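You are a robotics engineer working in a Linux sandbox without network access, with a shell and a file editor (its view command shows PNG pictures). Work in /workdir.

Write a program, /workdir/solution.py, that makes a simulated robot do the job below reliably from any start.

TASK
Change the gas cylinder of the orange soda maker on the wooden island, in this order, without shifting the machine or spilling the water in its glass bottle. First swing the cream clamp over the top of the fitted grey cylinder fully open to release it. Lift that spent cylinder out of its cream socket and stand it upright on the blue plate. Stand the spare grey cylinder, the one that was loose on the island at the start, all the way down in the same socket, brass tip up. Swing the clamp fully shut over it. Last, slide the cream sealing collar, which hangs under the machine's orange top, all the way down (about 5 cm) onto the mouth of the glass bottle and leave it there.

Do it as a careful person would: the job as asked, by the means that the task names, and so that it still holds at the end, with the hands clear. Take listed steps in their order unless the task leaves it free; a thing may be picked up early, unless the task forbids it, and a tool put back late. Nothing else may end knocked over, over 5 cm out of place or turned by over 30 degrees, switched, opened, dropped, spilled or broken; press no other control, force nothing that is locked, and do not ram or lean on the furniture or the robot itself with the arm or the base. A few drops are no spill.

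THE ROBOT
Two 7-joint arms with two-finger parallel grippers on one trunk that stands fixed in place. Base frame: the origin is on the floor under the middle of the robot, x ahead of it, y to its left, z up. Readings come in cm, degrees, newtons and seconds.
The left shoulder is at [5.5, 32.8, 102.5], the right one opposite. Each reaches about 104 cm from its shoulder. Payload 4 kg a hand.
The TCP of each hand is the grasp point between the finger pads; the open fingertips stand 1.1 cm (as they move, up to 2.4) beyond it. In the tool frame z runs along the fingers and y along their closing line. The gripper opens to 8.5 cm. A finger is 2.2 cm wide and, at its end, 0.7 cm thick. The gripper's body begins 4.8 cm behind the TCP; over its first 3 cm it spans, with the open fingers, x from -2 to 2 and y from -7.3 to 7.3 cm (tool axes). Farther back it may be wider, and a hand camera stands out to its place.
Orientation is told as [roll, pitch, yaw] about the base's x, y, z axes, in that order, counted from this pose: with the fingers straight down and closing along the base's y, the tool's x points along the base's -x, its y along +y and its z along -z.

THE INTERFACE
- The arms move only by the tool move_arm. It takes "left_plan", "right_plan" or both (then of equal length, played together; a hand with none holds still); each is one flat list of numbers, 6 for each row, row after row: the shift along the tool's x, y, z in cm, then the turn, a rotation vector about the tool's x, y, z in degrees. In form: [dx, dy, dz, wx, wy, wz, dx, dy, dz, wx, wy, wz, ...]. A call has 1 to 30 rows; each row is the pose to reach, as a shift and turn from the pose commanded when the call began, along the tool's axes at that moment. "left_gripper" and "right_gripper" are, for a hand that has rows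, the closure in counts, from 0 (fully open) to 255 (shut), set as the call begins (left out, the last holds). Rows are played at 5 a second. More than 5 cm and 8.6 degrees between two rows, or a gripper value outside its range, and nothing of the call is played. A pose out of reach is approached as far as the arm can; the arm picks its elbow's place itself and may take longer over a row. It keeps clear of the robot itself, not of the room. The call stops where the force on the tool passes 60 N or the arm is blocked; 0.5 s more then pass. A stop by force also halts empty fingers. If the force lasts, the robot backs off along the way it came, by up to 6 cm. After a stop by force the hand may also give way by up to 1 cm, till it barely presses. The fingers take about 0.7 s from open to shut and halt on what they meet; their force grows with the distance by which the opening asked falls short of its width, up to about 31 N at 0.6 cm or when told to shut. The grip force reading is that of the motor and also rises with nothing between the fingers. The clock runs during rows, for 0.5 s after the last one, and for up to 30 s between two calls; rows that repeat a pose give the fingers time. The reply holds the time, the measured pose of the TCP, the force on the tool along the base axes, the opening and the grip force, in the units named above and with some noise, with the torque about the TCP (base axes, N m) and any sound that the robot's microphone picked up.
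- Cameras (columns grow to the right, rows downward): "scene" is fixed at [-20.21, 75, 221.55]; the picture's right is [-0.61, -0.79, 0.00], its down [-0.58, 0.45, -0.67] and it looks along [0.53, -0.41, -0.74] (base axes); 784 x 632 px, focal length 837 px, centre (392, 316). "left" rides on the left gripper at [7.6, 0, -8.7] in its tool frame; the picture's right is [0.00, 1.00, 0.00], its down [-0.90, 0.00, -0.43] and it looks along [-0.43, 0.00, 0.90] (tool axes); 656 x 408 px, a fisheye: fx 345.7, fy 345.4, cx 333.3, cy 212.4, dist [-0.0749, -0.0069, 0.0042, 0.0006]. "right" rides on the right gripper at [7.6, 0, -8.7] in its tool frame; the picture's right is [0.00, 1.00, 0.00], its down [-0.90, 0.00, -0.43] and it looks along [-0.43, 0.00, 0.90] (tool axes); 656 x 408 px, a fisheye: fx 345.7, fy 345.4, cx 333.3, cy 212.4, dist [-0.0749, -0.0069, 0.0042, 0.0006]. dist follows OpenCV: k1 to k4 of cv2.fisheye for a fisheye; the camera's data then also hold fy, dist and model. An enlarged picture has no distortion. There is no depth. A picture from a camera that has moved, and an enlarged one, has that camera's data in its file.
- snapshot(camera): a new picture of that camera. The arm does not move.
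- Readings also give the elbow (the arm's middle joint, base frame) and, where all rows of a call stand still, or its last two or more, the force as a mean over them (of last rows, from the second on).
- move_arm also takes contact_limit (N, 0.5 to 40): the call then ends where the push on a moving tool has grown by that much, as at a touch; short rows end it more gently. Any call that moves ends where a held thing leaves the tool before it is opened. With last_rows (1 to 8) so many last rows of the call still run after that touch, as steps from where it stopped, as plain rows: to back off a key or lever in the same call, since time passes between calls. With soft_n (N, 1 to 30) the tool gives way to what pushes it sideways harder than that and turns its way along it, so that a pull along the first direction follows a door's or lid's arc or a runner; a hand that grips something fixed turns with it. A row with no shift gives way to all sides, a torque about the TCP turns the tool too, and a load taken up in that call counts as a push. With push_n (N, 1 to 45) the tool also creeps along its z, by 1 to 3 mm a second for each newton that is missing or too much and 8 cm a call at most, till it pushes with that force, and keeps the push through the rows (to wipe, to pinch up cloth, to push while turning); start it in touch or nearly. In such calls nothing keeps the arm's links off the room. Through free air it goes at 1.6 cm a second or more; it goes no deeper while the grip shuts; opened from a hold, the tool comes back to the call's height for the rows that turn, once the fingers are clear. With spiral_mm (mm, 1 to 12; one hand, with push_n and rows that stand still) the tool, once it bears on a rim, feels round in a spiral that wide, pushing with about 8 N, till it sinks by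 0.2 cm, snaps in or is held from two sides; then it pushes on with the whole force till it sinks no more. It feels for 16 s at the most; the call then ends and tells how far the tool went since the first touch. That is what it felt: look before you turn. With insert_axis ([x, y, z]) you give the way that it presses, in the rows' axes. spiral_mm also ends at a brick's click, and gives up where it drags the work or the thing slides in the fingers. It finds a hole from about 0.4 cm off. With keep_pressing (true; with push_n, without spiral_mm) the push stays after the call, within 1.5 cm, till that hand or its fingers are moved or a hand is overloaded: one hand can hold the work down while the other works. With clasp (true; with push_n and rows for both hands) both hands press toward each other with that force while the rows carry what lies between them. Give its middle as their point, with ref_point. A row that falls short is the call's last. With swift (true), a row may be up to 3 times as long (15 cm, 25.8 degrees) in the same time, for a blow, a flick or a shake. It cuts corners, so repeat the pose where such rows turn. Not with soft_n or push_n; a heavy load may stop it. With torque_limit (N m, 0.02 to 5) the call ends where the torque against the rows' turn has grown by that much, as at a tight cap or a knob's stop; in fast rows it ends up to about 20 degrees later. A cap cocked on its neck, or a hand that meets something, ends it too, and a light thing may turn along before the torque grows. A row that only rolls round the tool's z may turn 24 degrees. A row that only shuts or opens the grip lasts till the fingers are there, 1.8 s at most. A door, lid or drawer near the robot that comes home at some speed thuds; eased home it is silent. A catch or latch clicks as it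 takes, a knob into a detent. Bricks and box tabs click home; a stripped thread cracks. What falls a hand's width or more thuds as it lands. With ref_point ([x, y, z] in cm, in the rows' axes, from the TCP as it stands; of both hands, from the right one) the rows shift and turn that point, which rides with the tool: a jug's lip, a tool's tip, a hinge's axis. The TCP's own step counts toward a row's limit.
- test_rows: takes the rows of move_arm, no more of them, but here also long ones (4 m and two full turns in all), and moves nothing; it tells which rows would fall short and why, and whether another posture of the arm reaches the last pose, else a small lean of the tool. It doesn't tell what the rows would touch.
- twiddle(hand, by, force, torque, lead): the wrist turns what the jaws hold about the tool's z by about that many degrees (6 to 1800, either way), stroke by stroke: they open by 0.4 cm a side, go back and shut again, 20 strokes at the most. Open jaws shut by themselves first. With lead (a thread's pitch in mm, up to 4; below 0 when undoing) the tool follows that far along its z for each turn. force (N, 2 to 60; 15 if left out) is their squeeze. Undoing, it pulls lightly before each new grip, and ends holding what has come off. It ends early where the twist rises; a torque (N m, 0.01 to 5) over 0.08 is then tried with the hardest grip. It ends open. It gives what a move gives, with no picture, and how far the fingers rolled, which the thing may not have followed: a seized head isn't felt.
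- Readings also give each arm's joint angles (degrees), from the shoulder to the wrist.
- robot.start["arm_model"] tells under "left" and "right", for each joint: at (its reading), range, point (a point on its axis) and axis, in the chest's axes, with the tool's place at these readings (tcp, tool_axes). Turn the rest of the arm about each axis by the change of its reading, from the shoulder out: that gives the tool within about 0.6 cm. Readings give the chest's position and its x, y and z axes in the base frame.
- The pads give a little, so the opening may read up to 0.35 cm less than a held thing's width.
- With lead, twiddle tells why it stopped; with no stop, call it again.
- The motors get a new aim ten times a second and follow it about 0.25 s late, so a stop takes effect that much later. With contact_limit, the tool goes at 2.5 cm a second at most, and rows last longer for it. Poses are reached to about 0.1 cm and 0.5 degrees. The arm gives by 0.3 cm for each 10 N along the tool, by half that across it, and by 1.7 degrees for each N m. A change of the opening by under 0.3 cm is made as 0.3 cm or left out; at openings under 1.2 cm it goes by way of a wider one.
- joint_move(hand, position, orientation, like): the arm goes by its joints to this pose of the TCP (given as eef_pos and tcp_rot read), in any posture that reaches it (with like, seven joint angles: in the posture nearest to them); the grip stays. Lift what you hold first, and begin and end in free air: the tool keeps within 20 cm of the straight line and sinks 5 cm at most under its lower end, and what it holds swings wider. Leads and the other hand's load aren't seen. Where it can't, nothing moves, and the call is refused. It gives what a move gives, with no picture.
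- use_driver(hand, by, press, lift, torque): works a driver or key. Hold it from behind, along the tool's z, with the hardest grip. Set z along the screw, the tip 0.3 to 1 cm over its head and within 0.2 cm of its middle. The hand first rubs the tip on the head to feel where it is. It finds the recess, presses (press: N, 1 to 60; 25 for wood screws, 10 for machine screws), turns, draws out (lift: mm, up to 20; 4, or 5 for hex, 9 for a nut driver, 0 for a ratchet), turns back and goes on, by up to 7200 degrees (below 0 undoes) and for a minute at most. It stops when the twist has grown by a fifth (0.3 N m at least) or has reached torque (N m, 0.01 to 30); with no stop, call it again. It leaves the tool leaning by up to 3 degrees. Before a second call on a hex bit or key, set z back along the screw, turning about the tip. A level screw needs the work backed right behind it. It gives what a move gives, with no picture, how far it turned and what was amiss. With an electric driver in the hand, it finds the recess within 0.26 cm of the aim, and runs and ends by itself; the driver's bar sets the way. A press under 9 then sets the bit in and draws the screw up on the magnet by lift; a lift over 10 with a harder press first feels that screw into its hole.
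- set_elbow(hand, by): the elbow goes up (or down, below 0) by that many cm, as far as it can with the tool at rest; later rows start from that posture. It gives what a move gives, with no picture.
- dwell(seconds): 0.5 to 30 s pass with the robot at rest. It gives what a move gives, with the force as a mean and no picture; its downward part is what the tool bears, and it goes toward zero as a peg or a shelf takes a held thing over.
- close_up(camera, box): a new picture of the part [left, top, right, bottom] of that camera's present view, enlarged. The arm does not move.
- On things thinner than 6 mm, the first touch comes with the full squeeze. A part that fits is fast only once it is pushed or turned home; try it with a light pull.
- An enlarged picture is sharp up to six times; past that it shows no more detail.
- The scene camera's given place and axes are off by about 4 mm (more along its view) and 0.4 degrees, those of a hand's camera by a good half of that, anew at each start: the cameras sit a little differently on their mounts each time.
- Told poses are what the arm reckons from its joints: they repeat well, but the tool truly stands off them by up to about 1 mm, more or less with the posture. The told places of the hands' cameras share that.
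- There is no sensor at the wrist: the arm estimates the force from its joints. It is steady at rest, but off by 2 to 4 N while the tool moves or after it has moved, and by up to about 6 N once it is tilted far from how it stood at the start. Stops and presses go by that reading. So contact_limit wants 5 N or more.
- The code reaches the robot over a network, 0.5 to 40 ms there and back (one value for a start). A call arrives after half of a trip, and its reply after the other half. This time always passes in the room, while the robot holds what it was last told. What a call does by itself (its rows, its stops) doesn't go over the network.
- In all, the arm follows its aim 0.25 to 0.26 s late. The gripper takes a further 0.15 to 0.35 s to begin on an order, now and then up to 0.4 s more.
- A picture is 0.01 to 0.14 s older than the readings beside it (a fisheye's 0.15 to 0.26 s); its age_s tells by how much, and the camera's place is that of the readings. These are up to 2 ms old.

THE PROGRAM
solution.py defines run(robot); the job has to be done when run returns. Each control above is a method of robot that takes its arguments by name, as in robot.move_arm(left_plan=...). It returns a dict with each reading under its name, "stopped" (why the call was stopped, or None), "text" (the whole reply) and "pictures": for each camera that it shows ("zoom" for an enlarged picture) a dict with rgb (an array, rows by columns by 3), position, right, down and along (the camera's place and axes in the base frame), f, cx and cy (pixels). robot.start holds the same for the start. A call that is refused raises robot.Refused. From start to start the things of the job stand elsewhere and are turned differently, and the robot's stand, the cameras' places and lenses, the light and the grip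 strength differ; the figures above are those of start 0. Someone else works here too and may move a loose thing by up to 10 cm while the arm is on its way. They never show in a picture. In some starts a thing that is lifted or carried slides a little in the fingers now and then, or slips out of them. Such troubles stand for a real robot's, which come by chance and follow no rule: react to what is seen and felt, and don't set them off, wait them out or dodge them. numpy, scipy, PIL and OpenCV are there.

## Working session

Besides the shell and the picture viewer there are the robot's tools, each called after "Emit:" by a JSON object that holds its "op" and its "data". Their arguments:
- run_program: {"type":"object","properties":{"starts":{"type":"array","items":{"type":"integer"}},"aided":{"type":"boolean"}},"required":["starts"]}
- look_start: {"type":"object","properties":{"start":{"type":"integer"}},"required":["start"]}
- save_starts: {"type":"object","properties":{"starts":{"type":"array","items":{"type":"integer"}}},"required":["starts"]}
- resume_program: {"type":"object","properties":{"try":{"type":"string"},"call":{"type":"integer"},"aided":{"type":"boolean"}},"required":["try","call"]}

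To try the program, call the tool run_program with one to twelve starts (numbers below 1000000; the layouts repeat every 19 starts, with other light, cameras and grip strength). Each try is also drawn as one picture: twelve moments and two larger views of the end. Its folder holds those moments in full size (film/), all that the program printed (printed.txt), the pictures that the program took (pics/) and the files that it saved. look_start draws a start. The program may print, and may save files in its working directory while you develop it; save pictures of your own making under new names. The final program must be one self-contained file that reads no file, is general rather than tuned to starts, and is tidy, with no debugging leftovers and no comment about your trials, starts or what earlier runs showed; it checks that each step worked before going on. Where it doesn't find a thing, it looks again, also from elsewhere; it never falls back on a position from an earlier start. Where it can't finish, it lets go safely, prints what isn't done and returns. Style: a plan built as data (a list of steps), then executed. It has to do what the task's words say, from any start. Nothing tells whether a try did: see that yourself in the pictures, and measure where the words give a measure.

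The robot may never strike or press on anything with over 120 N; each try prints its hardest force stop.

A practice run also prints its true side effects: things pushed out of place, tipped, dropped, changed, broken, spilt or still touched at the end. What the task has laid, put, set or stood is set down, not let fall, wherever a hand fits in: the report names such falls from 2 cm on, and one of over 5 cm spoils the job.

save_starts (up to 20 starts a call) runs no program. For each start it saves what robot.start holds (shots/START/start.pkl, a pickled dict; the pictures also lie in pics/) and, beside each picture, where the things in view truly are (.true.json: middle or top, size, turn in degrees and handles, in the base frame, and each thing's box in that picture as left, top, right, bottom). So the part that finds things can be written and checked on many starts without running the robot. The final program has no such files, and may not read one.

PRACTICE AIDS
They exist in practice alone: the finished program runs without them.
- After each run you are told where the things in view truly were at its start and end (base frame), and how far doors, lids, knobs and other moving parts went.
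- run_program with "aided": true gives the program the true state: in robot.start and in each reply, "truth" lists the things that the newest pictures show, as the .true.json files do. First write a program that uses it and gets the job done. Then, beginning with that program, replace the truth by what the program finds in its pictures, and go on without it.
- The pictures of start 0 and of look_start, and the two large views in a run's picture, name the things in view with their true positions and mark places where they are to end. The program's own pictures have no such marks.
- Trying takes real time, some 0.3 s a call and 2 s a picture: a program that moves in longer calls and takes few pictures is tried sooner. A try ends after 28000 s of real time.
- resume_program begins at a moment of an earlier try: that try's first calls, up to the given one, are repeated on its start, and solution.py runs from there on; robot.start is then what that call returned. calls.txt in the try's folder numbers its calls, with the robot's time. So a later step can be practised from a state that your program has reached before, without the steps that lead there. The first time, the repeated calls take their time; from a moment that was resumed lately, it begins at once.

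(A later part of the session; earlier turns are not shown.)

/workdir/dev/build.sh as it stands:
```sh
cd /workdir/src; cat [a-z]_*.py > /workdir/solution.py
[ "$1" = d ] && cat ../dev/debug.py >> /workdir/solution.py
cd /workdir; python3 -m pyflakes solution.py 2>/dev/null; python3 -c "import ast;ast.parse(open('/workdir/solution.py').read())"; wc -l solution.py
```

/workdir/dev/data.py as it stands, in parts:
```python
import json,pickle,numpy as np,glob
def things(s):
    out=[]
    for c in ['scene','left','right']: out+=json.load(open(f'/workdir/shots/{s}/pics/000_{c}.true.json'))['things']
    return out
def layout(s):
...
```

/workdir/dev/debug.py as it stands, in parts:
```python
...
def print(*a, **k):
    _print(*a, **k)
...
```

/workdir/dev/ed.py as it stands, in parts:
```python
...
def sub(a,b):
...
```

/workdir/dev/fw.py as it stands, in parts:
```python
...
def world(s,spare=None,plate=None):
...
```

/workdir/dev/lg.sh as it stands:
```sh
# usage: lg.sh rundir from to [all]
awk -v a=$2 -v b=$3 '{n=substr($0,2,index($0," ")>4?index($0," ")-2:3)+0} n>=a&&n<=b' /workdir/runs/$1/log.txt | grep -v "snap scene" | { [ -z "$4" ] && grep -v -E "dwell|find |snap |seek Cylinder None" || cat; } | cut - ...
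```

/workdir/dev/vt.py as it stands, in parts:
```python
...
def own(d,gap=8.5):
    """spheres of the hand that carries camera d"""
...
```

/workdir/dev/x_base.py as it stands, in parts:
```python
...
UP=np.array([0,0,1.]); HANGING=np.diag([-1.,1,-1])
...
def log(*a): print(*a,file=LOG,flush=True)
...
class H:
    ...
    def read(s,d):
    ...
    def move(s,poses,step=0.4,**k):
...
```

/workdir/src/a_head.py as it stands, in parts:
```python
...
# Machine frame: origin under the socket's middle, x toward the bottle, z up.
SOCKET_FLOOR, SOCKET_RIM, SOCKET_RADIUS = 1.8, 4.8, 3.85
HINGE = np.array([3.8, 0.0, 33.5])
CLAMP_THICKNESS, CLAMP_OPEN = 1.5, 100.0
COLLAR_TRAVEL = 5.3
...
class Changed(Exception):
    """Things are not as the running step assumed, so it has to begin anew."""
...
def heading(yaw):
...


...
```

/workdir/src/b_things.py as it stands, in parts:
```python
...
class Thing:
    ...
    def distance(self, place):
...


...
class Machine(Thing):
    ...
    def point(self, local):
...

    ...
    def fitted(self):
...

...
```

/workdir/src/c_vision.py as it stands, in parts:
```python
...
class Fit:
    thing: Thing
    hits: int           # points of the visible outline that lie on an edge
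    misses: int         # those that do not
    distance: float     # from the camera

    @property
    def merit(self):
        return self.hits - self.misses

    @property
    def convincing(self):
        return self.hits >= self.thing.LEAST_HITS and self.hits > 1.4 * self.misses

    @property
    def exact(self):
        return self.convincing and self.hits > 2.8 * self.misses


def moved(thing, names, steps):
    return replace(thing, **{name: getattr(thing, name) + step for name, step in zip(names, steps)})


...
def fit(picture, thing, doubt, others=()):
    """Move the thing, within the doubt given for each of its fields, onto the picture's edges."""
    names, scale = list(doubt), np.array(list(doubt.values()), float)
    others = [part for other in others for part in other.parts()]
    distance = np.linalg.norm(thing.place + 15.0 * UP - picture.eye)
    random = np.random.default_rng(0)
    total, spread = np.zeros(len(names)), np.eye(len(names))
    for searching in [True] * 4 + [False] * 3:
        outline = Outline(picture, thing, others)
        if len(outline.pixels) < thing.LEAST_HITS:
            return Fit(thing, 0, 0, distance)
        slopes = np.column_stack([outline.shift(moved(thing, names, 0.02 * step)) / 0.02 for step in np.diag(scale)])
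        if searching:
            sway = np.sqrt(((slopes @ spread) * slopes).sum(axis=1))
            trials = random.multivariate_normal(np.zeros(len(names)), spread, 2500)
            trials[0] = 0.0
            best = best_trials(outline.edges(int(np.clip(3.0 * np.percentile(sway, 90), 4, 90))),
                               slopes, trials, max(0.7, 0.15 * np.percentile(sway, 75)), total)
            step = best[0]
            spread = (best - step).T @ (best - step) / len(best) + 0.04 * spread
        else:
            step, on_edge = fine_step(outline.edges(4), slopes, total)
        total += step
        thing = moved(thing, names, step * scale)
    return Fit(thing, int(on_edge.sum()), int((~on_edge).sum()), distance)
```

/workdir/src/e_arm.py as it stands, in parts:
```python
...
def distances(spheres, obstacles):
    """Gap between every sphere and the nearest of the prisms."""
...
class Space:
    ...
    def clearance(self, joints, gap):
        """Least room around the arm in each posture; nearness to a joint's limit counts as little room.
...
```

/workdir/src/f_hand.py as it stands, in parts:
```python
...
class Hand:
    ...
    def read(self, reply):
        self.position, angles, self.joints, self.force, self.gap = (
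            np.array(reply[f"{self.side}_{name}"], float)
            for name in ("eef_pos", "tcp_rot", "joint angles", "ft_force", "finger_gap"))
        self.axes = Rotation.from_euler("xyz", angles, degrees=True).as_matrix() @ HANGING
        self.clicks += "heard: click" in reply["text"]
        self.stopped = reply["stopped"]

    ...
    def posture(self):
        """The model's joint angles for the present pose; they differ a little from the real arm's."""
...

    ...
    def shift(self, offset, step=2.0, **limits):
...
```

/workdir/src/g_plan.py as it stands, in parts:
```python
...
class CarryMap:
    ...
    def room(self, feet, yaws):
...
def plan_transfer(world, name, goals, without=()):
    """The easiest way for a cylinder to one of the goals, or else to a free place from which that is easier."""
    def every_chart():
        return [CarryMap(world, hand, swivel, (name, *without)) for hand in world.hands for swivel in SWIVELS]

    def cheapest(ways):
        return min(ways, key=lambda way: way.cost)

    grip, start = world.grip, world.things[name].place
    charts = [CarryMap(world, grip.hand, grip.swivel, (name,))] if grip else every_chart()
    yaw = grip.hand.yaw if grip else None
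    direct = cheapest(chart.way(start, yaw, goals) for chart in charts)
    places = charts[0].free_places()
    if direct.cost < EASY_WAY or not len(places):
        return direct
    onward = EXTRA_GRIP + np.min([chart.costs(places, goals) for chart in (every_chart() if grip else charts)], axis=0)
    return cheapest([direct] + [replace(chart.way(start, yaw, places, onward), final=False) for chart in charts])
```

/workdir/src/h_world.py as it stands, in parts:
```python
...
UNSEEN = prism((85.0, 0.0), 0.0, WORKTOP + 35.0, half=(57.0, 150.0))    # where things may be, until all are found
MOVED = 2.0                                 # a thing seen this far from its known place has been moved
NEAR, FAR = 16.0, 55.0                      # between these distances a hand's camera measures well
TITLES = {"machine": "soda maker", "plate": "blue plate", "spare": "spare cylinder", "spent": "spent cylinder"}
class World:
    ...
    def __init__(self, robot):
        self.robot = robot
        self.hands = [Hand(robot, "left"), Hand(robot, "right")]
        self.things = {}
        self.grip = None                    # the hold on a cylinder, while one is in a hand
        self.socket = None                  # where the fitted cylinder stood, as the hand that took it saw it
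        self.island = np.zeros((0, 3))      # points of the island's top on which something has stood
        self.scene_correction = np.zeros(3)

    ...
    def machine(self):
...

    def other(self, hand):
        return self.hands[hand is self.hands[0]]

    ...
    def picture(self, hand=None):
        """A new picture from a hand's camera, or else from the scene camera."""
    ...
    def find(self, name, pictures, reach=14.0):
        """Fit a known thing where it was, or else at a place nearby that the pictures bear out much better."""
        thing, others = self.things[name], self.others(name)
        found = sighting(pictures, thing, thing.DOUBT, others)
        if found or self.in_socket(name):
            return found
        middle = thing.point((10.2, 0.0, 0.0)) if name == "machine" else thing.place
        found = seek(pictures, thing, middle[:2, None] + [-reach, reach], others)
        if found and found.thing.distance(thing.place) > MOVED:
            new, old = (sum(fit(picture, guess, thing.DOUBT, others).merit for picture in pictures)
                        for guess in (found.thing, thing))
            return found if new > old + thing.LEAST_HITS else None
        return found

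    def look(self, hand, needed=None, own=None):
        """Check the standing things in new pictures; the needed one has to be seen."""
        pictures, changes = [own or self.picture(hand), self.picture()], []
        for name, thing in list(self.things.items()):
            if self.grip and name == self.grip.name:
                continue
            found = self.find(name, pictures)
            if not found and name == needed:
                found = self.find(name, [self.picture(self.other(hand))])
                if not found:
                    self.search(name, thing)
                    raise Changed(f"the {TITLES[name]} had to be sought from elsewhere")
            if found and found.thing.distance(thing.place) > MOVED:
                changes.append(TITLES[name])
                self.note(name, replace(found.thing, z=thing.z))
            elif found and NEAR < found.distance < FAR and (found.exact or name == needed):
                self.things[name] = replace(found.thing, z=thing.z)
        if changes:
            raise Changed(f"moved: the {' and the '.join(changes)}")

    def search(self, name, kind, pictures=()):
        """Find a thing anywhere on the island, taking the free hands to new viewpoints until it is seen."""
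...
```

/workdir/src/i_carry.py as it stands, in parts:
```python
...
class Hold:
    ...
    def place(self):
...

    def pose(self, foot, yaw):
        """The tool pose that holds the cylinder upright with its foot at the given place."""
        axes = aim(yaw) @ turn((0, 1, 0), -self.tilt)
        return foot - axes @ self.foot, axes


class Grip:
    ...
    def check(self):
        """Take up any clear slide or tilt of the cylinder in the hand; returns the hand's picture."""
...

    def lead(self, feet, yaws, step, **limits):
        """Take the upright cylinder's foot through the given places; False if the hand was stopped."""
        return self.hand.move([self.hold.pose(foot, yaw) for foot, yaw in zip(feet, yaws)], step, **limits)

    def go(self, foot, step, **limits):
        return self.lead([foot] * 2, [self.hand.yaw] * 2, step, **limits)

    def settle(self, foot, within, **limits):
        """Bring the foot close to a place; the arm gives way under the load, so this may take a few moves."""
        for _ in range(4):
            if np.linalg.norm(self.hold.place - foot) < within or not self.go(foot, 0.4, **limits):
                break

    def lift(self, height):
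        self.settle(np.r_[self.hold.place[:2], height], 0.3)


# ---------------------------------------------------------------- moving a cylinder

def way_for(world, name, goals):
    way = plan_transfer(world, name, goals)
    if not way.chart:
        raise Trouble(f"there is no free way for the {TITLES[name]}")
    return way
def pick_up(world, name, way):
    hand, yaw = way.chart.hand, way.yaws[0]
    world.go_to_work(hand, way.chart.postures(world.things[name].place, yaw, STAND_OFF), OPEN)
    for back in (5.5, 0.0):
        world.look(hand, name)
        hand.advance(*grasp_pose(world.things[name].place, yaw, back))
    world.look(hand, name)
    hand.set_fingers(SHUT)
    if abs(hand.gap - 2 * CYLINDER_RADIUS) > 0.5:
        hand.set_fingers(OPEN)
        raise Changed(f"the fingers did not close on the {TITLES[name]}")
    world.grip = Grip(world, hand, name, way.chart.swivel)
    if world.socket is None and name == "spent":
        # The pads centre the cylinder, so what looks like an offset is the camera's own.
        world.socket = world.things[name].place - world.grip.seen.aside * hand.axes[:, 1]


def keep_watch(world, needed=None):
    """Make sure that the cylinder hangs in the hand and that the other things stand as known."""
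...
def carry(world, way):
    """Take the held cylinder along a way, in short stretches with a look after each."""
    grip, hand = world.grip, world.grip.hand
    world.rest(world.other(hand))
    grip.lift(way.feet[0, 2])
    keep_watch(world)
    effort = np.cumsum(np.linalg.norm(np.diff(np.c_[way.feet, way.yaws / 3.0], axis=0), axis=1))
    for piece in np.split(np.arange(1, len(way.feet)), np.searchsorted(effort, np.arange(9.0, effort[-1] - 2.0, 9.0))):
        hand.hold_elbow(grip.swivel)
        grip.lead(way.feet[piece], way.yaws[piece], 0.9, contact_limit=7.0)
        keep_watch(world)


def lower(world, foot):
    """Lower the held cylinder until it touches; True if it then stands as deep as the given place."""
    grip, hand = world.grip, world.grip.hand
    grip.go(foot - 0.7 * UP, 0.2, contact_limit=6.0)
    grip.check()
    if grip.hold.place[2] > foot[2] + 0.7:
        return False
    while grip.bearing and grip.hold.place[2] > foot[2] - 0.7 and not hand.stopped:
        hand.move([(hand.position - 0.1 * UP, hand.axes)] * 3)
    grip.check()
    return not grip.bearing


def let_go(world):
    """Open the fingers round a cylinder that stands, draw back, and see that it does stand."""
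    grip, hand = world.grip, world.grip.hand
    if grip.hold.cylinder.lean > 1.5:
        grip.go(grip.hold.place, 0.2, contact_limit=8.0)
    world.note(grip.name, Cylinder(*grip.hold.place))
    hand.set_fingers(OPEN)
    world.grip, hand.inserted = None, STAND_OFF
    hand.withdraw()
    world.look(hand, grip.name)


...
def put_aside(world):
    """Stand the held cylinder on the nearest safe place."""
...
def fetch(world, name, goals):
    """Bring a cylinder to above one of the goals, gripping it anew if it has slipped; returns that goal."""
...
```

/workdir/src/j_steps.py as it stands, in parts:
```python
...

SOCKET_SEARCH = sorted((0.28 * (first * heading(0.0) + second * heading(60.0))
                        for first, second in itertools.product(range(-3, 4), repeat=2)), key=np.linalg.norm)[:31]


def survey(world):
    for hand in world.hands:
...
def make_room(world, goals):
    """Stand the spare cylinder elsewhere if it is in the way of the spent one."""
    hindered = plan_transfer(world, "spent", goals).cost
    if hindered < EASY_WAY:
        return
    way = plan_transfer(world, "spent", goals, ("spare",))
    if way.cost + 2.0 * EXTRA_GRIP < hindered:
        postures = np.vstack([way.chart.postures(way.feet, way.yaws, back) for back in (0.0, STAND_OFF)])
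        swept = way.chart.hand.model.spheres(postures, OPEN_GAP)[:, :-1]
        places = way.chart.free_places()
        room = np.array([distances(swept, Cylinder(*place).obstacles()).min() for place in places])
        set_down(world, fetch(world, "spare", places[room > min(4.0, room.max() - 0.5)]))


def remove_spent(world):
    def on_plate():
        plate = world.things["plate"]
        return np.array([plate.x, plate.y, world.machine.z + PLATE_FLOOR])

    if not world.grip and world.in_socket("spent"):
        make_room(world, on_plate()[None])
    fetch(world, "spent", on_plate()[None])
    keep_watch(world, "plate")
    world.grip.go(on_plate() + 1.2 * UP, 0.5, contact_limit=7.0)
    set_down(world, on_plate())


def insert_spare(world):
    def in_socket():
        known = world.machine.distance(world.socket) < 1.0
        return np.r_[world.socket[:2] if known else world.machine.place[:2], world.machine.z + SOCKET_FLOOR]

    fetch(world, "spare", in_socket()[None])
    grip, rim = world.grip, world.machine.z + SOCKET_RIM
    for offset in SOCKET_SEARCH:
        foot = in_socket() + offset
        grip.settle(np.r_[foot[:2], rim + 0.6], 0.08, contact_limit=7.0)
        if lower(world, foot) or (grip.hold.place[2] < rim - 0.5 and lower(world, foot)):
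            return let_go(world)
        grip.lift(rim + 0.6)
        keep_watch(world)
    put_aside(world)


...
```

```bash
cd /workdir; grep -E "snap (left|right)" runs/019_start121/log.txt | python3 -c "
import sys,re
p=None
for l in sys.stdin:
    m=re.search(r'bay\[.*?\]',l)
    if m and m[0]!=p: print(l[:12],m[0]);p=m[0]
"; W=200 sh dev/lg.sh 019_start121 205 245 | cut -c1-210;  W=200 sh dev/lg.sh 019_start121 275 356 | grep -v joint_move| cut -c1-210
```

```text
[ 19   26.9] bay[60.8, 30.2, 92.8]
[298  356.4] bay[60.9, 30.2, 92.8]
[206  243.4] move_arm r 12 {'contact_limit': 8.0} [57.86, 5.41, 109.96] [-151.3, 90.0, 112.4] F [-0.9, 1.6, 2.1] gap 8.51 q [-23  58 -57  95 105 -42 -41] 
[210  247.2] move_arm r 8 {'right_gripper': 255} [57.91, 5.37, 110.01] [43.6, 89.8, -52.6] F [1.4, 0.8, 2.7] gap 5.91 q [-23  58 -57  95 106 -42 -42] 
[212  248.2]     plan_transfer spare right sw 55.0 cost 86 [57.89  5.4  92.5 ] 84 > [61.03 30.51 96.8 ] 84 room 1.2 tq 32.8 final True 0.4s
[213  250.3] move_arm r 5  [57.92, 5.39, 111.4] [-20.1, 89.8, -116.2] F [-0.4, 2.8, -10.2] gap 5.91 q [-23  56 -57  94 106 -43 -44] 
[215  251.4]     check hold (19.01 0.14 0.02 0.00) last (18.71 0.14 0.22 -0.33) 86/25 ref (18.74 0.14 0.23 -0.34) foot [57.92  5.41 92.41] unloaded 2.7 0.0s
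[217  256.4] move_arm r 11 {'contact_limit': 7.0} [58.86, 14.05, 111.57] [-17.9, 89.7, -114.0] F [-2.0, 2.1, -8.8] gap 5.91 q [-12  58 -58  88 102 -36 -43] 
[219  257.4]     check hold (19.01 0.14 0.02 0.00) last (18.71 0.14 0.26 -0.33) 94/17 ref (18.74 0.14 0.23 -0.34) foot [58.9  14.06 92.58] unloaded 2.7 0.0s
[221  261.8] move_arm r 13 {'contact_limit': 7.0} [60.11, 21.03, 115.78] [29.0, 90.0, -66.5] F [-1.0, 2.2, -9.2] gap 5.91 q [ -2  57 -55  76 105 -34 -53] 
[223  262.9]     check hold (19.01 0.14 0.02 0.00) last (18.73 0.14 0.22 -0.32) 90/19 ref (18.74 0.14 0.23 -0.34) foot [60.12 21.07 96.82] unloaded 2.7 0.0s
[225  267.5] move_arm r 12 {'contact_limit': 7.0} [61.2, 30.33, 115.66] [-48.4, 90.0, -144.7] F [-2.9, -0.9, -9.3] gap 5.91 q [ 12  61 -51  63 107 -30 -59] 
[227  268.5]     check hold (19.01 0.14 0.02 0.00) last (18.74 0.14 0.22 -0.28) 100/10 ref (18.74 0.14 0.23 -0.34) foot [61.21 30.41 96.65] unloaded 2.7 0.0s
[229  270.8] move_arm r 4 {'contact_limit': 7.0} [60.4, 29.71, 115.45] [-14.8, 89.8, -110.9] F [-2.4, 3.8, -9.2] gap 5.91 q [ 10  60 -52  66 105 -29 -56] 
[230  271.7] move_arm r 2 {'contact_limit': 7.0} [60.49, 29.47, 115.49] [-6.1, 89.8, -102.3] F [-2.8, 3.7, -9.9] gap 5.91 q [ 10  60 -52  66 105 -29 -56] 
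[231  272.7] move_arm r 2 {'contact_limit': 7.0} [60.58, 29.45, 115.45] [-6.5, 89.8, -102.7] F [-3.0, 3.8, -9.8] gap 5.91 q [ 10  60 -52  66 106 -30 -56] 
[232  273.6] move_arm r 2 {'contact_limit': 7.0} [60.47, 29.56, 115.4] [-7.9, 89.8, -104.1] F [-2.6, 3.1, -9.5] gap 5.91 q [ 10  60 -52  66 105 -29 -56] 
[233  278.6] move_arm r 23 {'contact_limit': 6.0} [60.57, 29.44, 111.78] [22.0, 90.0, -74.1] F [0.1, 2.9, -5.3] gap 5.91 q [  9  64 -54  68 102 -29 -49] ["stopped in row 22 (right hand): the force on 
[235  279.6]     check hold (19.01 0.14 0.02 0.00) last (18.69 0.14 0.23 -0.32) 94/17 ref (18.74 0.14 0.23 -0.34) foot [60.59 29.5  92.77] unloaded 2.7 0.0s
[236  280.8] move_arm r 3  [60.53, 29.42, 111.78] [74.9, 90.0, -21.3] F [0.7, 3.0, -4.3] gap 5.91 q [  9  64 -54  68 102 -29 -48] 
[237  281.9] move_arm r 3  [60.56, 29.42, 111.78] [55.8, 90.0, -40.4] F [0.7, 2.6, -1.2] gap 5.91 q [  9  64 -54  68 102 -29 -48] 
[239  282.9]     check hold (19.01 0.14 0.02 0.00) last (18.69 0.14 0.23 -0.33) 92/19 ref (18.74 0.14 0.23 -0.34) foot [60.58 29.48 92.77] unloaded 2.7 0.0s
[240  286.7] move_arm r 8 {'right_gripper': 0} [60.58, 29.45, 111.59] [-14.8, 90.0, -110.9] F [-0.8, 3.4, 1.8] gap 8.51 q [  9  64 -54  68 102 -29 -48] 
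[241  289.4] move_arm r 11  [59.44, 19.49, 111.46] [-37.6, 90.0, -133.7] F [-1.9, 2.5, 1.9] gap 8.51 q [ -4  60 -57  82 100 -33 -42] 
[244  290.4] PRINT Done: stand the spare cylinder in the socket.
[244  290.4]     plan_push 33 merit 4.15 z [0.98 0.18 0.  ] q [ 13. -23.   0. 133. -51. -30.  47.] 0.1s
[244  290.4]     plan_push -33 merit 3.79 z [ 0.75  0.64 -0.17] q [ 48.  27. -25.  70.  89.  32. -82.] 0.0s
[244  290.4]     route 2 0.0s
[245  293.0] joint_move r   [77.21, 3.38, 112.51] [37.2, 74.9, -91.3] F [-1.6, 1.4, 1.1] gap 8.51 q [-11  48 -48  80  77 -14 -28] 
[275  324.7] move_arm l 10 {'contact_limit': 8.0} [53.46, 36.76, 130.48] [-82.8, 89.9, 107.3] F [-0.8, 0.5, -4.8] gap 0.0 q [ 16 -17   8 130 -40 -30  39] 
[279  329.4] move_arm l 15 {'contact_limit': 8.0} [59.89, 38.0, 130.49] [99.5, 89.7, -70.3] F [-0.6, 0.9, -5.7] gap 0.0 q [ 19  -7  16 123 -28 -30  26] 
[280  336.0] move_arm l 30 {'contact_limit': 30.0} [60.02, 26.72, 127.43] [-85.2, 89.9, 104.9] F [-1.1, 0.2, -3.3] gap 0.0 q [ 24   0  -2 123 -54 -48  43] 
[281  337.1] move_arm l 3 {'contact_limit': 30.0} [60.02, 26.48, 126.37] [-95.2, 90.0, 95.0] F [-1.0, 0.4, -3.5] gap 0.0 q [ 24   1  -2 124 -52 -50  40] 
[282  338.2] move_arm l 3  [60.02, 26.4, 126.23] [-91.2, 90.0, 99.0] F [-1.3, 0.5, -3.3] gap 0.0 q [ 24   1  -2 124 -52 -50  40] 
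[283  339.3] move_arm l 3  [60.04, 26.46, 126.07] [-90.6, 90.0, 99.6] F [-1.6, 0.4, -3.7] gap 0.0 q [ 24   2  -2 124 -52 -50  40] 
[284  340.5] move_arm l 3  [60.02, 26.44, 125.99] [-91.4, 90.0, 98.8] F [-1.4, 0.3, -3.4] gap 0.0 q [ 24   2  -2 125 -52 -50  40] 
[285  341.6] move_arm l 3  [60.01, 26.43, 125.93] [-122.7, 90.0, 67.5] F [-1.4, 0.0, -0.9] gap 0.0 q [ 24   2  -2 125 -52 -50  39] 
[286  342.7] move_arm l 3  [60.01, 26.41, 125.89] [-160.9, 90.0, 29.3] F [-1.0, -0.2, 0.7] gap 0.0 q [ 24   2  -2 125 -52 -50  39] 
[287  343.8] move_arm l 3  [60.0, 26.39, 125.86] [-172.2, 89.9, 18.1] F [-0.8, -0.2, 1.6] gap 0.0 q [ 24   2  -2 125 -52 -51  39] 
[288  345.0] move_arm l 3  [59.99, 26.39, 125.74] [-166.6, 89.8, 23.6] F [0.4, -0.6, 1.6] gap 0.0 q [ 24   2  -2 125 -51 -51  39] 
[289  346.1] move_arm l 3  [60.02, 26.39, 125.66] [-168.4, 89.8, 21.8] F [0.3, -0.8, 2.0] gap 0.0 q [ 24   2  -2 125 -51 -51  38] ['heard: click']
[290  347.2] move_arm l 3  [60.02, 26.36, 125.59] [-176.3, 89.7, 13.9] F [0.2, -1.1, 3.3] gap 0.0 q [ 24   2  -2 125 -51 -51  38] 
[291  348.3] move_arm l 3  [60.02, 26.31, 125.56] [172.0, 89.6, 2.2] F [0.6, -1.6, 5.0] gap 0.0 q [ 24   2  -3 125 -51 -51  38] 
[292  349.5] move_arm l 3  [60.0, 26.24, 125.54] [167.0, 89.6, -2.8] F [1.0, -1.9, 6.0] gap 0.0 q [ 24   2  -3 126 -51 -52  38] 
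[293  350.6] move_arm l 3  [59.99, 26.23, 125.54] [161.4, 89.5, -8.5] F [-0.4, -2.5, 7.6] gap 0.0 q [ 24   2  -3 126 -51 -52  38] 
[294  351.7] move_arm l 3  [60.03, 26.46, 126.36] [-83.4, 90.0, 106.8] F [-1.3, -0.7, -4.6] gap 0.0 q [ 24   1  -2 124 -52 -49  41] 
[295  352.6] move_arm l 2  [60.01, 26.2, 127.38] [-90.2, 89.9, 100.0] F [-0.9, 1.1, -4.4] gap 0.0 q [ 25   0  -3 123 -54 -48  43] 
[296  355.4] move_arm l 11  [49.19, 24.15, 127.32] [-90.7, 89.9, 99.4] F [0.4, 1.4, -5.4] gap 0.0 q [ 34 -10 -11 132 -72 -60  53] 
[298  356.4]     gauge (61.24 30.12 90.62 90.66 0.42 0.00) 0.4s
[298  356.4] PRINT Done: swing the clamp shut.
[298  356.4]     plan_push 33 merit 2.64 z [ 0.61 -0.71 -0.34] q [-58.  34.   0.  60. -68. 105.  99.] 0.4s
[298  356.4]     plan_push -33 merit -inf z [0.98 0.18 0.  ] q [nan nan nan nan nan nan nan] 0.0s
[298  356.4]     route 4 0.3s
[328  382.1] move_arm l 8 {'left_gripper': 255} [54.22, 57.29, 124.87] [-0.4, 70.2, 130.3] F [0.0, 1.1, -4.4] gap 0.0 q [-59  34  -2  60 -68 104 100] 
[332  385.5] move_arm l 8 {'contact_limit': 8.0} [55.99, 54.67, 123.62] [1.0, 69.9, 131.2] F [-0.8, 1.2, -5.2] gap 0.0 q [-56  33  -2  64 -67 100 101] 
[336  390.2] move_arm l 15 {'contact_limit': 8.0} [60.01, 49.99, 121.42] [-0.7, 69.8, 130.0] F [-0.2, 0.7, -3.6] gap 0.0 q [-50  31  -3  71 -67  92 104] 
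[337  393.7] move_arm l 15  [59.95, 49.95, 116.38] [-2.5, 70.5, 128.3] F [-0.8, 1.5, 12.2] gap 0.0 q [-50  33  -4  78 -68  88 112] 
[338  394.9] move_arm l 3  [59.93, 49.93, 116.27] [-2.5, 70.5, 128.3] F [-1.5, 1.7, 12.3] gap 0.0 q [-50  33  -4  78 -68  88 112] 
[339  396.0] move_arm l 3  [59.95, 49.95, 116.14] [-2.4, 70.5, 128.3] F [-1.5, 1.9, 12.9] gap 0.0 q [-50  33  -4  78 -68  88 112] 
[340  397.1] move_arm l 3  [59.95, 49.92, 116.0] [-2.4, 70.5, 128.4] F [-1.5, 1.5, 12.5] gap 0.0 q [-50  33  -4  78 -68  88 113] 
[341  398.2] move_arm l 3  [59.96, 49.95, 115.85] [-2.4, 70.5, 128.4] F [-0.9, 1.5, 13.2] gap 0.0 q [-50  33  -4  78 -68  88 113] 
[342  399.4] move_arm l 3  [59.95, 49.94, 115.62] [-2.3, 70.5, 128.5] F [-1.4, 1.3, 12.6] gap 0.0 q [-50  34  -4  78 -68  88 113] 
[343  400.5] move_arm l 3  [59.95, 49.92, 115.46] [-2.3, 70.5, 128.5] F [-0.8, 1.4, 12.7] gap 0.0 q [-50  34  -4  79 -68  88 114] 
[344  401.6] move_arm l 3  [59.96, 49.94, 115.22] [-2.2, 70.5, 128.5] F [-0.8, 1.3, 11.7] gap 0.0 q [-50  34  -4  79 -68  88 114] 
[345  402.7] move_arm l 3  [59.95, 49.92, 115.08] [-2.2, 70.4, 128.6] F [-1.0, 0.6, 10.6] gap 0.0 q [-50  34  -4  79 -68  88 114] 
[346  403.8] move_arm l 3  [59.97, 49.93, 114.9] [-2.1, 70.4, 128.7] F [-1.4, 1.2, 10.4] gap 0.0 q [-50  34  -4  79 -68  87 114] 
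[347  405.0] move_arm l 3  [59.96, 49.93, 114.75] [-2.0, 70.4, 128.7] F [-1.5, 1.1, 10.5] gap 0.0 q [-50  34  -4  79 -68  87 114] ['heard: click']
[348  406.1] move_arm l 3  [59.96, 49.93, 114.7] [-2.1, 70.5, 128.6] F [-1.4, 1.2, 11.4] gap 0.0 q [-50  34  -4  79 -68  87 114] 
[349  407.2] move_arm l 3  [59.96, 49.95, 114.65] [-2.3, 70.6, 128.5] F [-1.8, 1.4, 12.8] gap 0.0 q [-51  34  -4  79 -68  87 115] 
[350  408.3] move_arm l 3  [59.96, 49.95, 114.64] [-2.4, 70.7, 128.3] F [-1.6, 0.4, 14.2] gap 0.0 q [-51  34  -4  79 -68  87 115] 
[351  409.5] move_arm l 3  [59.95, 49.95, 114.63] [-2.9, 70.8, 127.9] F [-2.0, 1.8, 17.4] gap 0.0 q [-51  34  -4  80 -68  87 115] 
[352  410.6] move_arm l 3  [60.09, 50.02, 115.17] [-0.8, 69.7, 129.9] F [0.8, 0.3, -3.5] gap 0.0 q [-50  34  -4  78 -67  88 113] 
[353  411.7] move_arm l 3  [59.88, 49.97, 116.41] [-0.6, 69.7, 130.1] F [0.7, 0.8, -4.7] gap 0.0 q [-50  33  -4  77 -67  88 111] 
[354  414.2] move_arm l 10  [53.81, 57.03, 119.8] [-0.5, 69.7, 130.2] F [0.4, 1.3, -4.7] gap 0.0 q [-59  34  -2  68 -65 100 108] 
[356  415.2]     gauge (61.07 30.06 90.60 90.78 0.42 5.19) 0.5s
[356  415.2] PRINT Done: slide the collar down onto the bottle.
[356  415.2]     route 3 0.0s
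```

```bash
cd /workdir; ls runs/019_start121 runs/019_start121/pics | head -20; W=200 sh dev/lg.sh 019_start121 219 228 all | grep -E "machine|snap"| cut -c1-210;  W=250 sh dev/lg.sh 019_start121 244 298 all | grep -E "snap|machine" | cut -c1-200
```

```text
runs/019_start121:
calls.txt
film
film.png
log.txt
pics
printed.txt
solution.py

runs/019_start121/pics:
000_left.json
000_left.png
000_right.json
000_right.png
000_scene.json
000_scene.png
021_scene.json
021_scene.png
023_left.json
023_left.png
[219  257.4]   snap right clamp 100.0 cyl[36.0, 63.9, 106.5]/0 plate[35.4, 64.8, 92.1] cyl[59.1, 14.9, 107.6]/1 bay[60.8, 30.2, 92.8] collar 0.05
[220  257.4]     find machine (60.77 30.27 91.09 90.01 101.40 0.00) 183/59 d123 0.1s
[223  262.9]   snap right clamp 100.0 cyl[36.0, 63.9, 106.5]/0 plate[35.4, 64.8, 92.1] cyl[60.3, 21.8, 111.9]/1 bay[60.8, 30.2, 92.8] collar 0.05
[224  262.9]     find machine (60.75 30.27 91.10 90.03 101.40 0.00) 174/68 d123 0.1s
[227  268.5]   snap right clamp 100.0 cyl[36.0, 63.9, 106.5]/0 plate[35.4, 64.8, 92.1] cyl[61.4, 31.2, 111.7]/0 bay[60.8, 30.2, 92.8] collar 0.05
[228  268.5]     find machine (60.53 29.51 91.08 90.53 101.40 0.00) 150/32 d19 0.1s
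[244  290.4]     find machine (60.46 29.54 91.09 90.24 101.40 0.00) 493/60 d23 0.1s
[252  303.5]   snap left clamp 100.0 cyl[36.0, 63.9, 106.5]/0 plate[35.4, 64.8, 92.1] cyl[60.9, 30.2, 107.8]/0 bay[60.8, 30.2, 92.8] collar 0.05
[253  303.5]     find machine (60.99 30.14 90.71 90.58 101.40 0.00) 269/26 d51 0.1s
[256  306.5]   snap left clamp 100.0 cyl[36.0, 63.9, 106.5]/0 plate[35.4, 64.8, 92.1] cyl[60.9, 30.2, 107.8]/0 bay[60.8, 30.2, 92.8] collar 0.05
[257  306.5]     find machine (61.02 30.05 90.78 90.69 101.40 0.00) 242/20 d49 0.1s
[260  309.4]   snap left clamp 100.0 cyl[36.0, 63.9, 106.5]/0 plate[35.4, 64.8, 92.1] cyl[60.9, 30.2, 107.8]/0 bay[60.8, 30.2, 92.8] collar 0.05
[261  309.4]     find machine (60.99 30.02 90.81 90.09 101.40 0.00) 112/16 d46 0.1s
[264  312.3]   snap left clamp 100.0 cyl[36.0, 63.9, 106.5]/0 plate[35.4, 64.8, 92.1] cyl[60.9, 30.2, 107.8]/0 bay[60.8, 30.2, 92.8] collar 0.05
[265  312.3]     find machine (60.92 30.00 90.85 89.88 101.40 0.00) 87/13 d43 0.1s
[268  315.5]   snap left clamp 100.0 cyl[36.0, 63.9, 106.5]/0 plate[35.4, 64.8, 92.1] cyl[60.9, 30.2, 107.8]/0 bay[60.8, 30.2, 92.8] collar 0.05
[269  315.5]     find machine (61.05 30.08 90.81 90.03 101.40 0.00) 101/15 d39 0.1s
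[273  322.0]   snap left clamp 100.0 cyl[36.0, 63.9, 106.5]/0 plate[35.4, 64.8, 92.1] cyl[60.9, 30.2, 107.8]/0 bay[60.8, 30.2, 92.8] collar 0.05
[274  322.0]     find machine (61.33 30.14 90.65 90.50 101.40 0.00) 92/11 d38 0.1s
[277  325.7]   snap left clamp 100.0 cyl[36.0, 63.9, 106.5]/0 plate[35.4, 64.8, 92.1] cyl[60.9, 30.2, 107.8]/0 bay[60.8, 30.2, 92.8] collar 0.05
[278  325.7]     find machine (60.80 30.21 91.07 90.07 101.40 0.00) 167/69 d124 0.1s
[298  356.4]   snap left clamp -0.0 cyl[36.0, 63.9, 106.5]/0 plate[35.4, 64.8, 92.1] cyl[60.9, 30.2, 107.8]/0 bay[60.9, 30.2, 92.8] collar 0.04
```

```bash
cd /workdir/dev; cat > t8.py <<'E'
import sys,re,glob,numpy as np
from data import layout
np.set_printoptions(precision=2,suppress=True)
def v(s): return np.array([float(x) for x in re.split(r'[ ,]+',s.strip())])
for d in sorted(glob.glob('/workdir/runs/01[4-9]_start*')):
    s=int(d.split('start')[1]);L=open(d+'/log.txt').read().split('\n');stage=0;bay=layout(s)['bay'];probe=False;ms=[]
    for l in L:
        if 'PRINT Done' in l: stage+=1
        if stage!=3: continue
        if "'contact_limit': 6.0" in l: probe=True
        if 'snap' in l and 'cyl[' in l:
            c=[v(x) for x in re.findall(r'cyl\[(.*?)\]',l)];tr=min(c,key=lambda p:np.linalg.norm(p[:2]-bay))
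        m=re.search(r'find machine \((.*?)\) (\S+) d(\d+)',l)
        if m: ms.append((v(m[1])[:2],m[2],m[3]))
        if 'check hold' in l and probe:
            probe=False;f=v(re.search(r'foot \[(.*?)\]',l)[1])
            if np.linalg.norm(f[:2]-bay)<2:
                need=f[:2]-(tr[:2]-bay)
                print(d[-12:],'aim',f[:2]-need,'bias',need-bay,'fits',*[f'{a-need} {b} d{c}' for a,b,c in ms[-2:]]);break
E
python3 t8.py
```

```text
s/014_start2 aim [0.4 0.3] bias [-0.35  0.08] fits [-0.27 -0.1 ] 302/58 d140 [0.26 0.21] 137/34 d19Traceback (most recent call last):
  File "/workdir/dev/t8.py", line 6, in <module>
    s=int(d.split('start')[1]);L=open(d+'/log.txt').read().split('\n');stage=0;bay=layout(s)['bay'];probe=False;ms=[]
                                 ~~~~^^^^^^^^^^^^^^
FileNotFoundError: [Errno 2] No such file or directory: '/workdir/runs/015_start19/log.txt'
```

```bash
cd /workdir/dev; sed -i "s#01\[4-9\]_start\*#01[79]_start*#" t8.py; python3 t8.py; ls /workdir/runs | tail -5; head -c 300 /workdir/solution.py
```

```text
/017_start11 aim [0.1 0. ] bias [-0.01  0.  ] fits [-0.22 -0.03] 192/65 d22 [-0.16 -0.03] 131/83 d19
/017_start17 aim [0.  0.1] bias [-0.08 -0.22] fits [ 0.05 -0.28] 194/85 d21 [ 0.11 -0.24] 122/42 d19
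s/017_start2 aim [-0.1 -0.4] bias [0.16 0.14] fits [-0.7  -0.19] 280/80 d140 [-0.23  0.13] 134/20 d20
019_start114 aim [0.1 0. ] bias [-0.14 -0.22] fits [ 0.05 -0.16] 191/80 d21 [ 0.02 -0.12] 118/56 d19
019_start115 aim [0.  0.2] bias [-0.13 -0.47] fits [ 0.55 -0.13] 122/26 d22 [ 0.51 -0.12] 105/29 d19
019_start119 aim [0.  0.2] bias [-0.02 -0.28] fits [-0.18  0.15] 115/10 d21 [-0.18  0.07] 144/27 d19
019_start120 aim [0.1 0. ] bias [-0.4 -0.3] fits [-0.01 -0.45] 144/22 d22 [ 0.1  -0.08] 139/28 d19
019_start121 aim [-0.1  0.1] bias [-0.11 -0.8 ] fits [0.06 0.87] 174/68 d123 [-0.16  0.11] 150/32 d19
019_start122 aim [0.  0.1] bias [-0.15 -0.2 ] fits [ 0.13 -0.14] 81/14 d22 [ 0.06 -0.15] 127/38 d19
019_start124 aim [-0.1  0.1] bias [-0.18 -0.37] fits [ 0.15 -0.08] 186/48 d25 [ 0.14 -0.04] 132/48 d19
019_start126 aim [-0.1  0.2] bias [ 0.08 -0.15] fits [-0.04 -0.21] 233/38 d159 [-0.01  0.17] 122/33 d19
s/019_start2 aim [0.2 0. ] bias [0.04 0.12] fits [-0.65 -0.21] 285/75 d140 [-0.08  0.12] 127/26 d20
s/019_start9 aim [-0.1 -0.1] bias [0.08 0.13] fits [-0.33 -0.16] 195/59 d22 [-0.19 -0.13] 123/31 d19
019_start2
019_start9
020_start126
021_start126
022_start126
import numpy as np, itertools
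from scipy.spatial.transform import Rotation
np.set_printoptions(precision=2, suppress=True, linewidth=200)
UP=np.array([0,0,1.]); HANGING=np.diag([-1.,1,-1])
LOG=open('log.txt','w')
def log(*a): print(*a,file=LOG,flush=True)
def rv(a,b): return Rotation.from_matrix(a.T
```

```bash
cd /workdir/dev; cat fw.py ed.py; cat data.py | head -40
```

```text
from vt import *
class FR:
    class Refused(Exception): pass
    def __init__(s,k): s.start=start(k)
def world(s,spare=None,plate=None):
    m,sp,pl=truth(s);w=World(FR(s));w.note('machine',replace(m,clamp=100));w.things['spent']=m.fitted
    w.note('plate',pl);w.note('spare',sp)
    if spare is not None: w.note('spare',sp.at(sp.place+np.r_[spare,0]))
    if plate is not None: w.note('plate',pl.at(pl.place+np.r_[plate,0]))
    return w
def show(w):
    if not w.chart: return 'NONE'
    c=w.chart
    return f"{c.hand.side[0]}{c.swivel:.0f}:{w.cost:.0f}({w.yaws[0]:.0f}>{w.yaws[-1]:.0f} r{c.room(w.feet,w.yaws).min():.1f} t{c.hand.model.shoulder_torque(c.postures(w.feet,w.yaws),12).max():.1f})"+('' if w.final else f' via {w.goal[:2].round()}')
def do(w,name,goals,out):
    for _ in range(4):
        way=plan_transfer(w,name,goals);out.append(show(way))
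        if not way.chart: return
        w.note(name,Cylinder(*way.goal))
        if way.final: return way.goal
def sim(w):
    out=[]
    S.fetch=lambda w,name,goals:(out.append('[park'),do(w,name,goals,out),out.append(f'{w.things[name].place[:2].round()}]'));S.set_down=lambda *a:None
    pl=w.things['plate'].place+.5*UP
    S.make_room(w,pl[None]);out.append('out');do(w,'spent',pl[None],out);out.append('| in');do(w,'spare',w.machine.fitted.place[None],out)
    return ' '.join(out)
if __name__=='__main__':
    for s in range(int(sys.argv[1]),19,2):
        t=time.time();print(s,sim(world(s)),round(time.time()-t),flush=True)
import glob
def sub(a,b):
    fs=[f for f in sorted(glob.glob('/workdir/src/*.py')) if a in open(f).read()]
    assert len(fs)==1 and open(fs[0]).read().count(a)==1,(fs,a)
    s=open(fs[0]).read();open(fs[0],'w').write(s.replace(a,b))
import json,pickle,numpy as np,glob
def things(s):
    out=[]
    for c in ['scene','left','right']: out+=json.load(open(f'/workdir/shots/{s}/pics/000_{c}.true.json'))['things']
    return out
def layout(s):
    T=[t for k in range(s%19,79,19) for t in things(k)]
    bay=[t for t in T if 'bay' in t['name']][0]
    return dict(bay=np.array(bay['top'][:2]),yaw=(bay['yaw']-90)%360,
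      spare=np.array([t for t in T if 'gas cyl' in t['name'] and t['centre'][2]<107][0]['centre'][:2]),
      plate=np.array([t for t in T if 'plate' in t['name']][0]['centre'][:2]))
def start(s): return pickle.load(open(f'/workdir/shots/{s}/start.pkl','rb'))
```

```bash
cd /workdir/dev; cat > /tmp/e1.py <<'E'
import sys; sys.path.insert(0,'/workdir/dev')
from ed import sub
sub('''    distance: float     # from the camera

''','''    distance: float     # from the camera
    pixel: float        # width of a pixel at that distance

''')
sub('''        return self.convincing and self.hits > 2.8 * self.misses
''','''        return self.convincing and self.hits > 2.8 * self.misses

    def contradicts(self, thing):
        """Whether it lies farther from a thing's known place than a view from that distance can be wrong."""
        return self.thing.distance(thing.place) > 1.4 + 8.0 * self.pixel
''')
sub('''    random = np.random.default_rng(0)
    total, spread''','''    pixel, random = distance / picture.focal[0], np.random.default_rng(0)
    total, spread''')
sub('return Fit(thing, 0, 0, distance)','return Fit(thing, 0, 0, distance, pixel)')
sub('int((~on_edge).sum()), distance)','int((~on_edge).sum()), distance, pixel)')
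sub('''MOVED = 2.0                                 # a thing seen this far from its known place has been moved
''','')
sub('''        if found and found.thing.distance(thing.place) > MOVED:
            new, old''','''        if found and found.contradicts(thing):
            new, old''')
sub('''            if found and found.thing.distance(thing.place) > MOVED:
                changes''','''            if found and found.contradicts(thing):
                changes''')
sub('''        self.socket = None                  # where the fitted cylinder stood, as the hand that took it saw it
''','')
sub('''    if world.socket is None and name == "spent":
        # The pads centre the cylinder, so what looks like an offset is the camera's own.
        world.socket = world.things[name].place - world.grip.seen.aside * hand.axes[:, 1]
''','')
sub('''        self.position, angles, self.joints, self.force, self.gap = (
            np.array(reply[f"{self.side}_{name}"], float)
            for name in ("eef_pos", "tcp_rot", "joint angles", "ft_force", "finger_gap"))''','''        self.position, angles, self.joints, self.force, self.torque, self.gap = (
            np.array(reply[f"{self.side}_{name}"], float)
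            for name in ("eef_pos", "tcp_rot", "joint angles", "ft_force", "torque", "finger_gap"))''')
sub('''    def pose(self, foot, yaw):
        """The tool pose that holds the cylinder upright with its foot at the given place."""
        axes = aim(yaw) @''','''    def pose(self, foot, yaw, lean=0.0):
        """The tool pose that has the foot at the given place and the cylinder upright, or leaning to the right."""
        axes = aim(yaw, roll=lean) @''')
sub('''    def lead(self, feet, yaws, step, **limits):
        """Take the upright cylinder's foot through the given places; False if the hand was stopped."""
        return self.hand.move([self.hold.pose(foot, yaw) for foot, yaw in zip(feet, yaws)], step, **limits)

    def go(self, foot, step, **limits):
        return self.lead([foot] * 2, [self.hand.yaw] * 2, step, **limits)

    def settle(self, foot, within, **limits):
        """Bring the foot close to a place; the arm gives way under the load, so this may take a few moves."""
        for _ in range(4):
            if np.linalg.norm(self.hold.place - foot) < within or not self.go(foot, 0.4, **limits):
                break

    def lift(self, height):
        self.settle(np.r_[self.hold.place[:2], height], 0.3)
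''','''    def room(self, foot, lean):
        """Least room around the arm and the cylinder's upper part, if it were held that way."""
        position, axes = self.hold.pose(foot, self.hand.yaw, lean)
        space = self.world.space(self.hand, (self.name,))
        load = np.c_[foot + LOAD[1:, 2:3] * (axes @ self.hold.axis), LOAD[1:, 3]]
        return min(space.clearance(self.hand.model.posture(position, axes, self.swivel), self.hand.gap) - 1.0,
                   distances(load, space.obstacles).min())

    def go(self, foot, step, lean=0.0, **limits):
        """Take the cylinder's foot to a place; False if the hand was stopped."""
        return self.hand.move([self.hold.pose(foot, self.hand.yaw, lean)] * 2, step, **limits)

    def lift(self, height):
        """Bring the foot to a height; the arm gives way under the load, so this may take a few moves."""
        foot = np.r_[self.hold.place[:2], height]
        for _ in range(4):
            if abs(self.hold.place[2] - height) < 0.3 or not self.go(foot, 0.4):
                break
''')
sub('''        grip.lead(way.feet[piece], way.yaws[piece], 0.9, contact_limit=7.0)''','''        hand.move(map(grip.hold.pose, way.feet[piece], way.yaws[piece]), 0.9, contact_limit=7.0)''')
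sub('''    grip.go(foot - 0.7 * UP, 0.2, contact_limit=6.0)
    grip.check()
''','''    for _ in range(3):
        if grip.bearing and grip.hold.place[2] > foot[2] + 0.4:
            grip.go(foot - 0.7 * UP, 0.2, contact_limit=6.0)
    grip.check()
''')
sub('''def let_go(world):''','''def tip_in(grip, foot):
    """Bring the held cylinder's foot from the socket's rim into the socket; True if it went in.

    The socket has less play than the cameras can judge. So the cylinder leans until the low edge of its
    foot dips in, that edge slides up to the wall, which centres it, and there the cylinder is righted.
    """
    hand = grip.hand
    lean = max((-ENTRY_LEAN, ENTRY_LEAN), key=lambda lean: grip.room(foot, lean))
    low_side = np.sign(lean) * aim(hand.yaw)[:, 1]
    grip.go(foot - low_side + 1.1 * UP, 0.4, lean)
    free = hand.torque
    grip.go(foot - low_side - 0.6 * UP, 0.15, lean, contact_limit=5.0)
    for step in [1.0] + [0.2] * 6:
        hand.shift(step * low_side, 0.15)
        if (hand.torque - free) @ np.cross(UP, low_side) > WALL_TORQUE:
            break
    grip.go(grip.hold.place - 0.6 * UP, 0.4)
    return grip.bearing and hand.shift(-0.4 * (low_side + UP), 0.2)


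def let_go(world):''')
sub('''# ---------------------------------------------------------------- moving a cylinder
''','''# ---------------------------------------------------------------- moving a cylinder

ENTRY_LEAN = 8.0
WALL_TORQUE = 0.4       # N m at the hand, when the foot bears lightly on the socket's wall

''')
sub('''SOCKET_SEARCH = sorted((0.28 * (first * heading(0.0) + second * heading(60.0))
                        for first, second in itertools.product(range(-3, 4), repeat=2)), key=np.linalg.norm)[:31]


''','')
sub('''    def in_socket():
        known = world.machine.distance(world.socket) < 1.0
        return np.r_[world.socket[:2] if known else world.machine.place[:2], world.machine.z + SOCKET_FLOOR]

    fetch(world, "spare", in_socket()[None])
    grip, rim = world.grip, world.machine.z + SOCKET_RIM
    for offset in SOCKET_SEARCH:
        foot = in_socket() + offset
        grip.settle(np.r_[foot[:2], rim + 0.6], 0.08, contact_limit=7.0)
        if lower(world, foot) or (grip.hold.place[2] < rim - 0.5 and lower(world, foot)):
            return let_go(world)
        grip.lift(rim + 0.6)
        keep_watch(world)
    put_aside(world)
''','''    fetch(world, "spare", world.machine.fitted.place[None])
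    grip = world.grip
    for ahead in (0.0, 0.5, -0.5, 1.0, -1.0):
        keep_watch(world, "machine")
        rim = world.machine.point((0.0, 0.0, SOCKET_LIP))
        if tip_in(grip, rim + ahead * heading(grip.hand.yaw)):
            if lower(world, np.r_[grip.hold.place[:2], world.machine.fitted.z]):
                return let_go(world)
        grip.lift(rim[2] + 0.8)
    put_aside(world)
    raise Changed("the cylinder did not go into the socket")
''')
sub('''SOCKET_FLOOR, SOCKET_RIM, SOCKET_RADIUS = 1.8, 4.8, 3.85
''','''SOCKET_FLOOR, SOCKET_RIM, SOCKET_RADIUS = 1.8, 4.8, 3.85
SOCKET_LIP = 5.0            # where a cylinder that misses the socket comes to rest
''')
sub('''    hindered = plan_transfer(world, "spent", goals).cost
''','''    hindered = np.inf if world.holds("spare") else plan_transfer(world, "spent", goals).cost
''')
sub('''    if not world.grip and world.in_socket("spent"):''','''    if world.in_socket("spent") and not world.holds("spent"):''')
sub('''    grip, start = world.grip, world.things[name].place
''','''    grip, start = world.holds(name) and world.grip, world.things[name].place
''')
sub('''    def other(self, hand):''','''    def holds(self, name):
        return self.grip is not None and self.grip.name == name

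    def other(self, hand):''')
sub('''            if self.grip and name == self.grip.name:
''','''            if self.holds(name):
''')
E
python3 /tmp/e1.py; sh build.sh d; (python3 fw.py 0 & python3 fw.py 1; wait) | sort -n
```

```text
1689 solution.py
0 out l55:143(48>90 r1.2 t31.3) | in l55:132(30>48 r1.2 t31.8) 8
1 out r55:136(78>84 r1.2 t33.5) | in r55:106(72>72 r1.2 t32.5) 10
2 out r30:117(36>66 r1.2 t28.8) | in r30:99(42>42 r1.2 t19.2) 9
3 out l30:215(36>78 r1.2 t23.3) | in l30:99(60>78 r1.2 t31.5) 7
4 out l-30:213(-6>18 r1.2 t33.1) | in r30:87(48>48 r1.2 t14.3) 7
5 out l30:241(36>126 r1.2 t20.0) | in l55:91(66>84 r1.2 t28.5) 8
6 out r30:107(48>72 r1.2 t17.4) | in r30:96(42>42 r1.2 t23.8) 8
7 out l30:155(54>96 r1.2 t20.5) | in r55:86(84>84 r1.2 t32.5) 8
8 out r30:107(36>66 r1.2 t25.8) | in r30:95(42>42 r1.2 t19.3) 8
9 [park l-30:26(-48>-48 r4.6 t30.7) [ 62. -10.]] out r30:459(48>48 r1.2 t22.8) via [ 54. -25.] l-30:282(-24>-24 r3.0 t32.6) | in r30:110(-6>48 r1.2 t24.7) 16
10 out r55:140(60>60 r1.2 t32.1) | in r55:115(66>66 r1.2 t32.8) 9
11 [park l30:39(-18>-18 r5.3 t28.8) [70. 40.]] out l55:173(42>66 r1.2 t33.0) | in l55:185(36>42 r1.2 t33.0) 12
12 out l30:186(60>78 r1.2 t31.1) | in r55:81(78>90 r1.2 t31.3) 9
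13 out l55:223(36>42 r1.2 t31.2) | in l55:151(30>42 r1.2 t32.5) 6
14 out l30:149(48>120 r1.2 t19.5) | in l55:79(66>90 r1.2 t27.9) 7
15 out l55:166(54>72 r1.2 t32.0) | in l55:127(30>48 r1.2 t32.4) 9
16 out r55:137(90>66 r1.2 t30.7) | in r55:88(72>90 r1.2 t32.3) 9
17 out l30:156(48>84 r1.2 t31.7) | in l55:163(-18>48 r1.2 t34.0) 10
18 out l55:122(72>96 r1.2 t29.5) | in l55:116(24>72 r1.2 t31.4) 9
```

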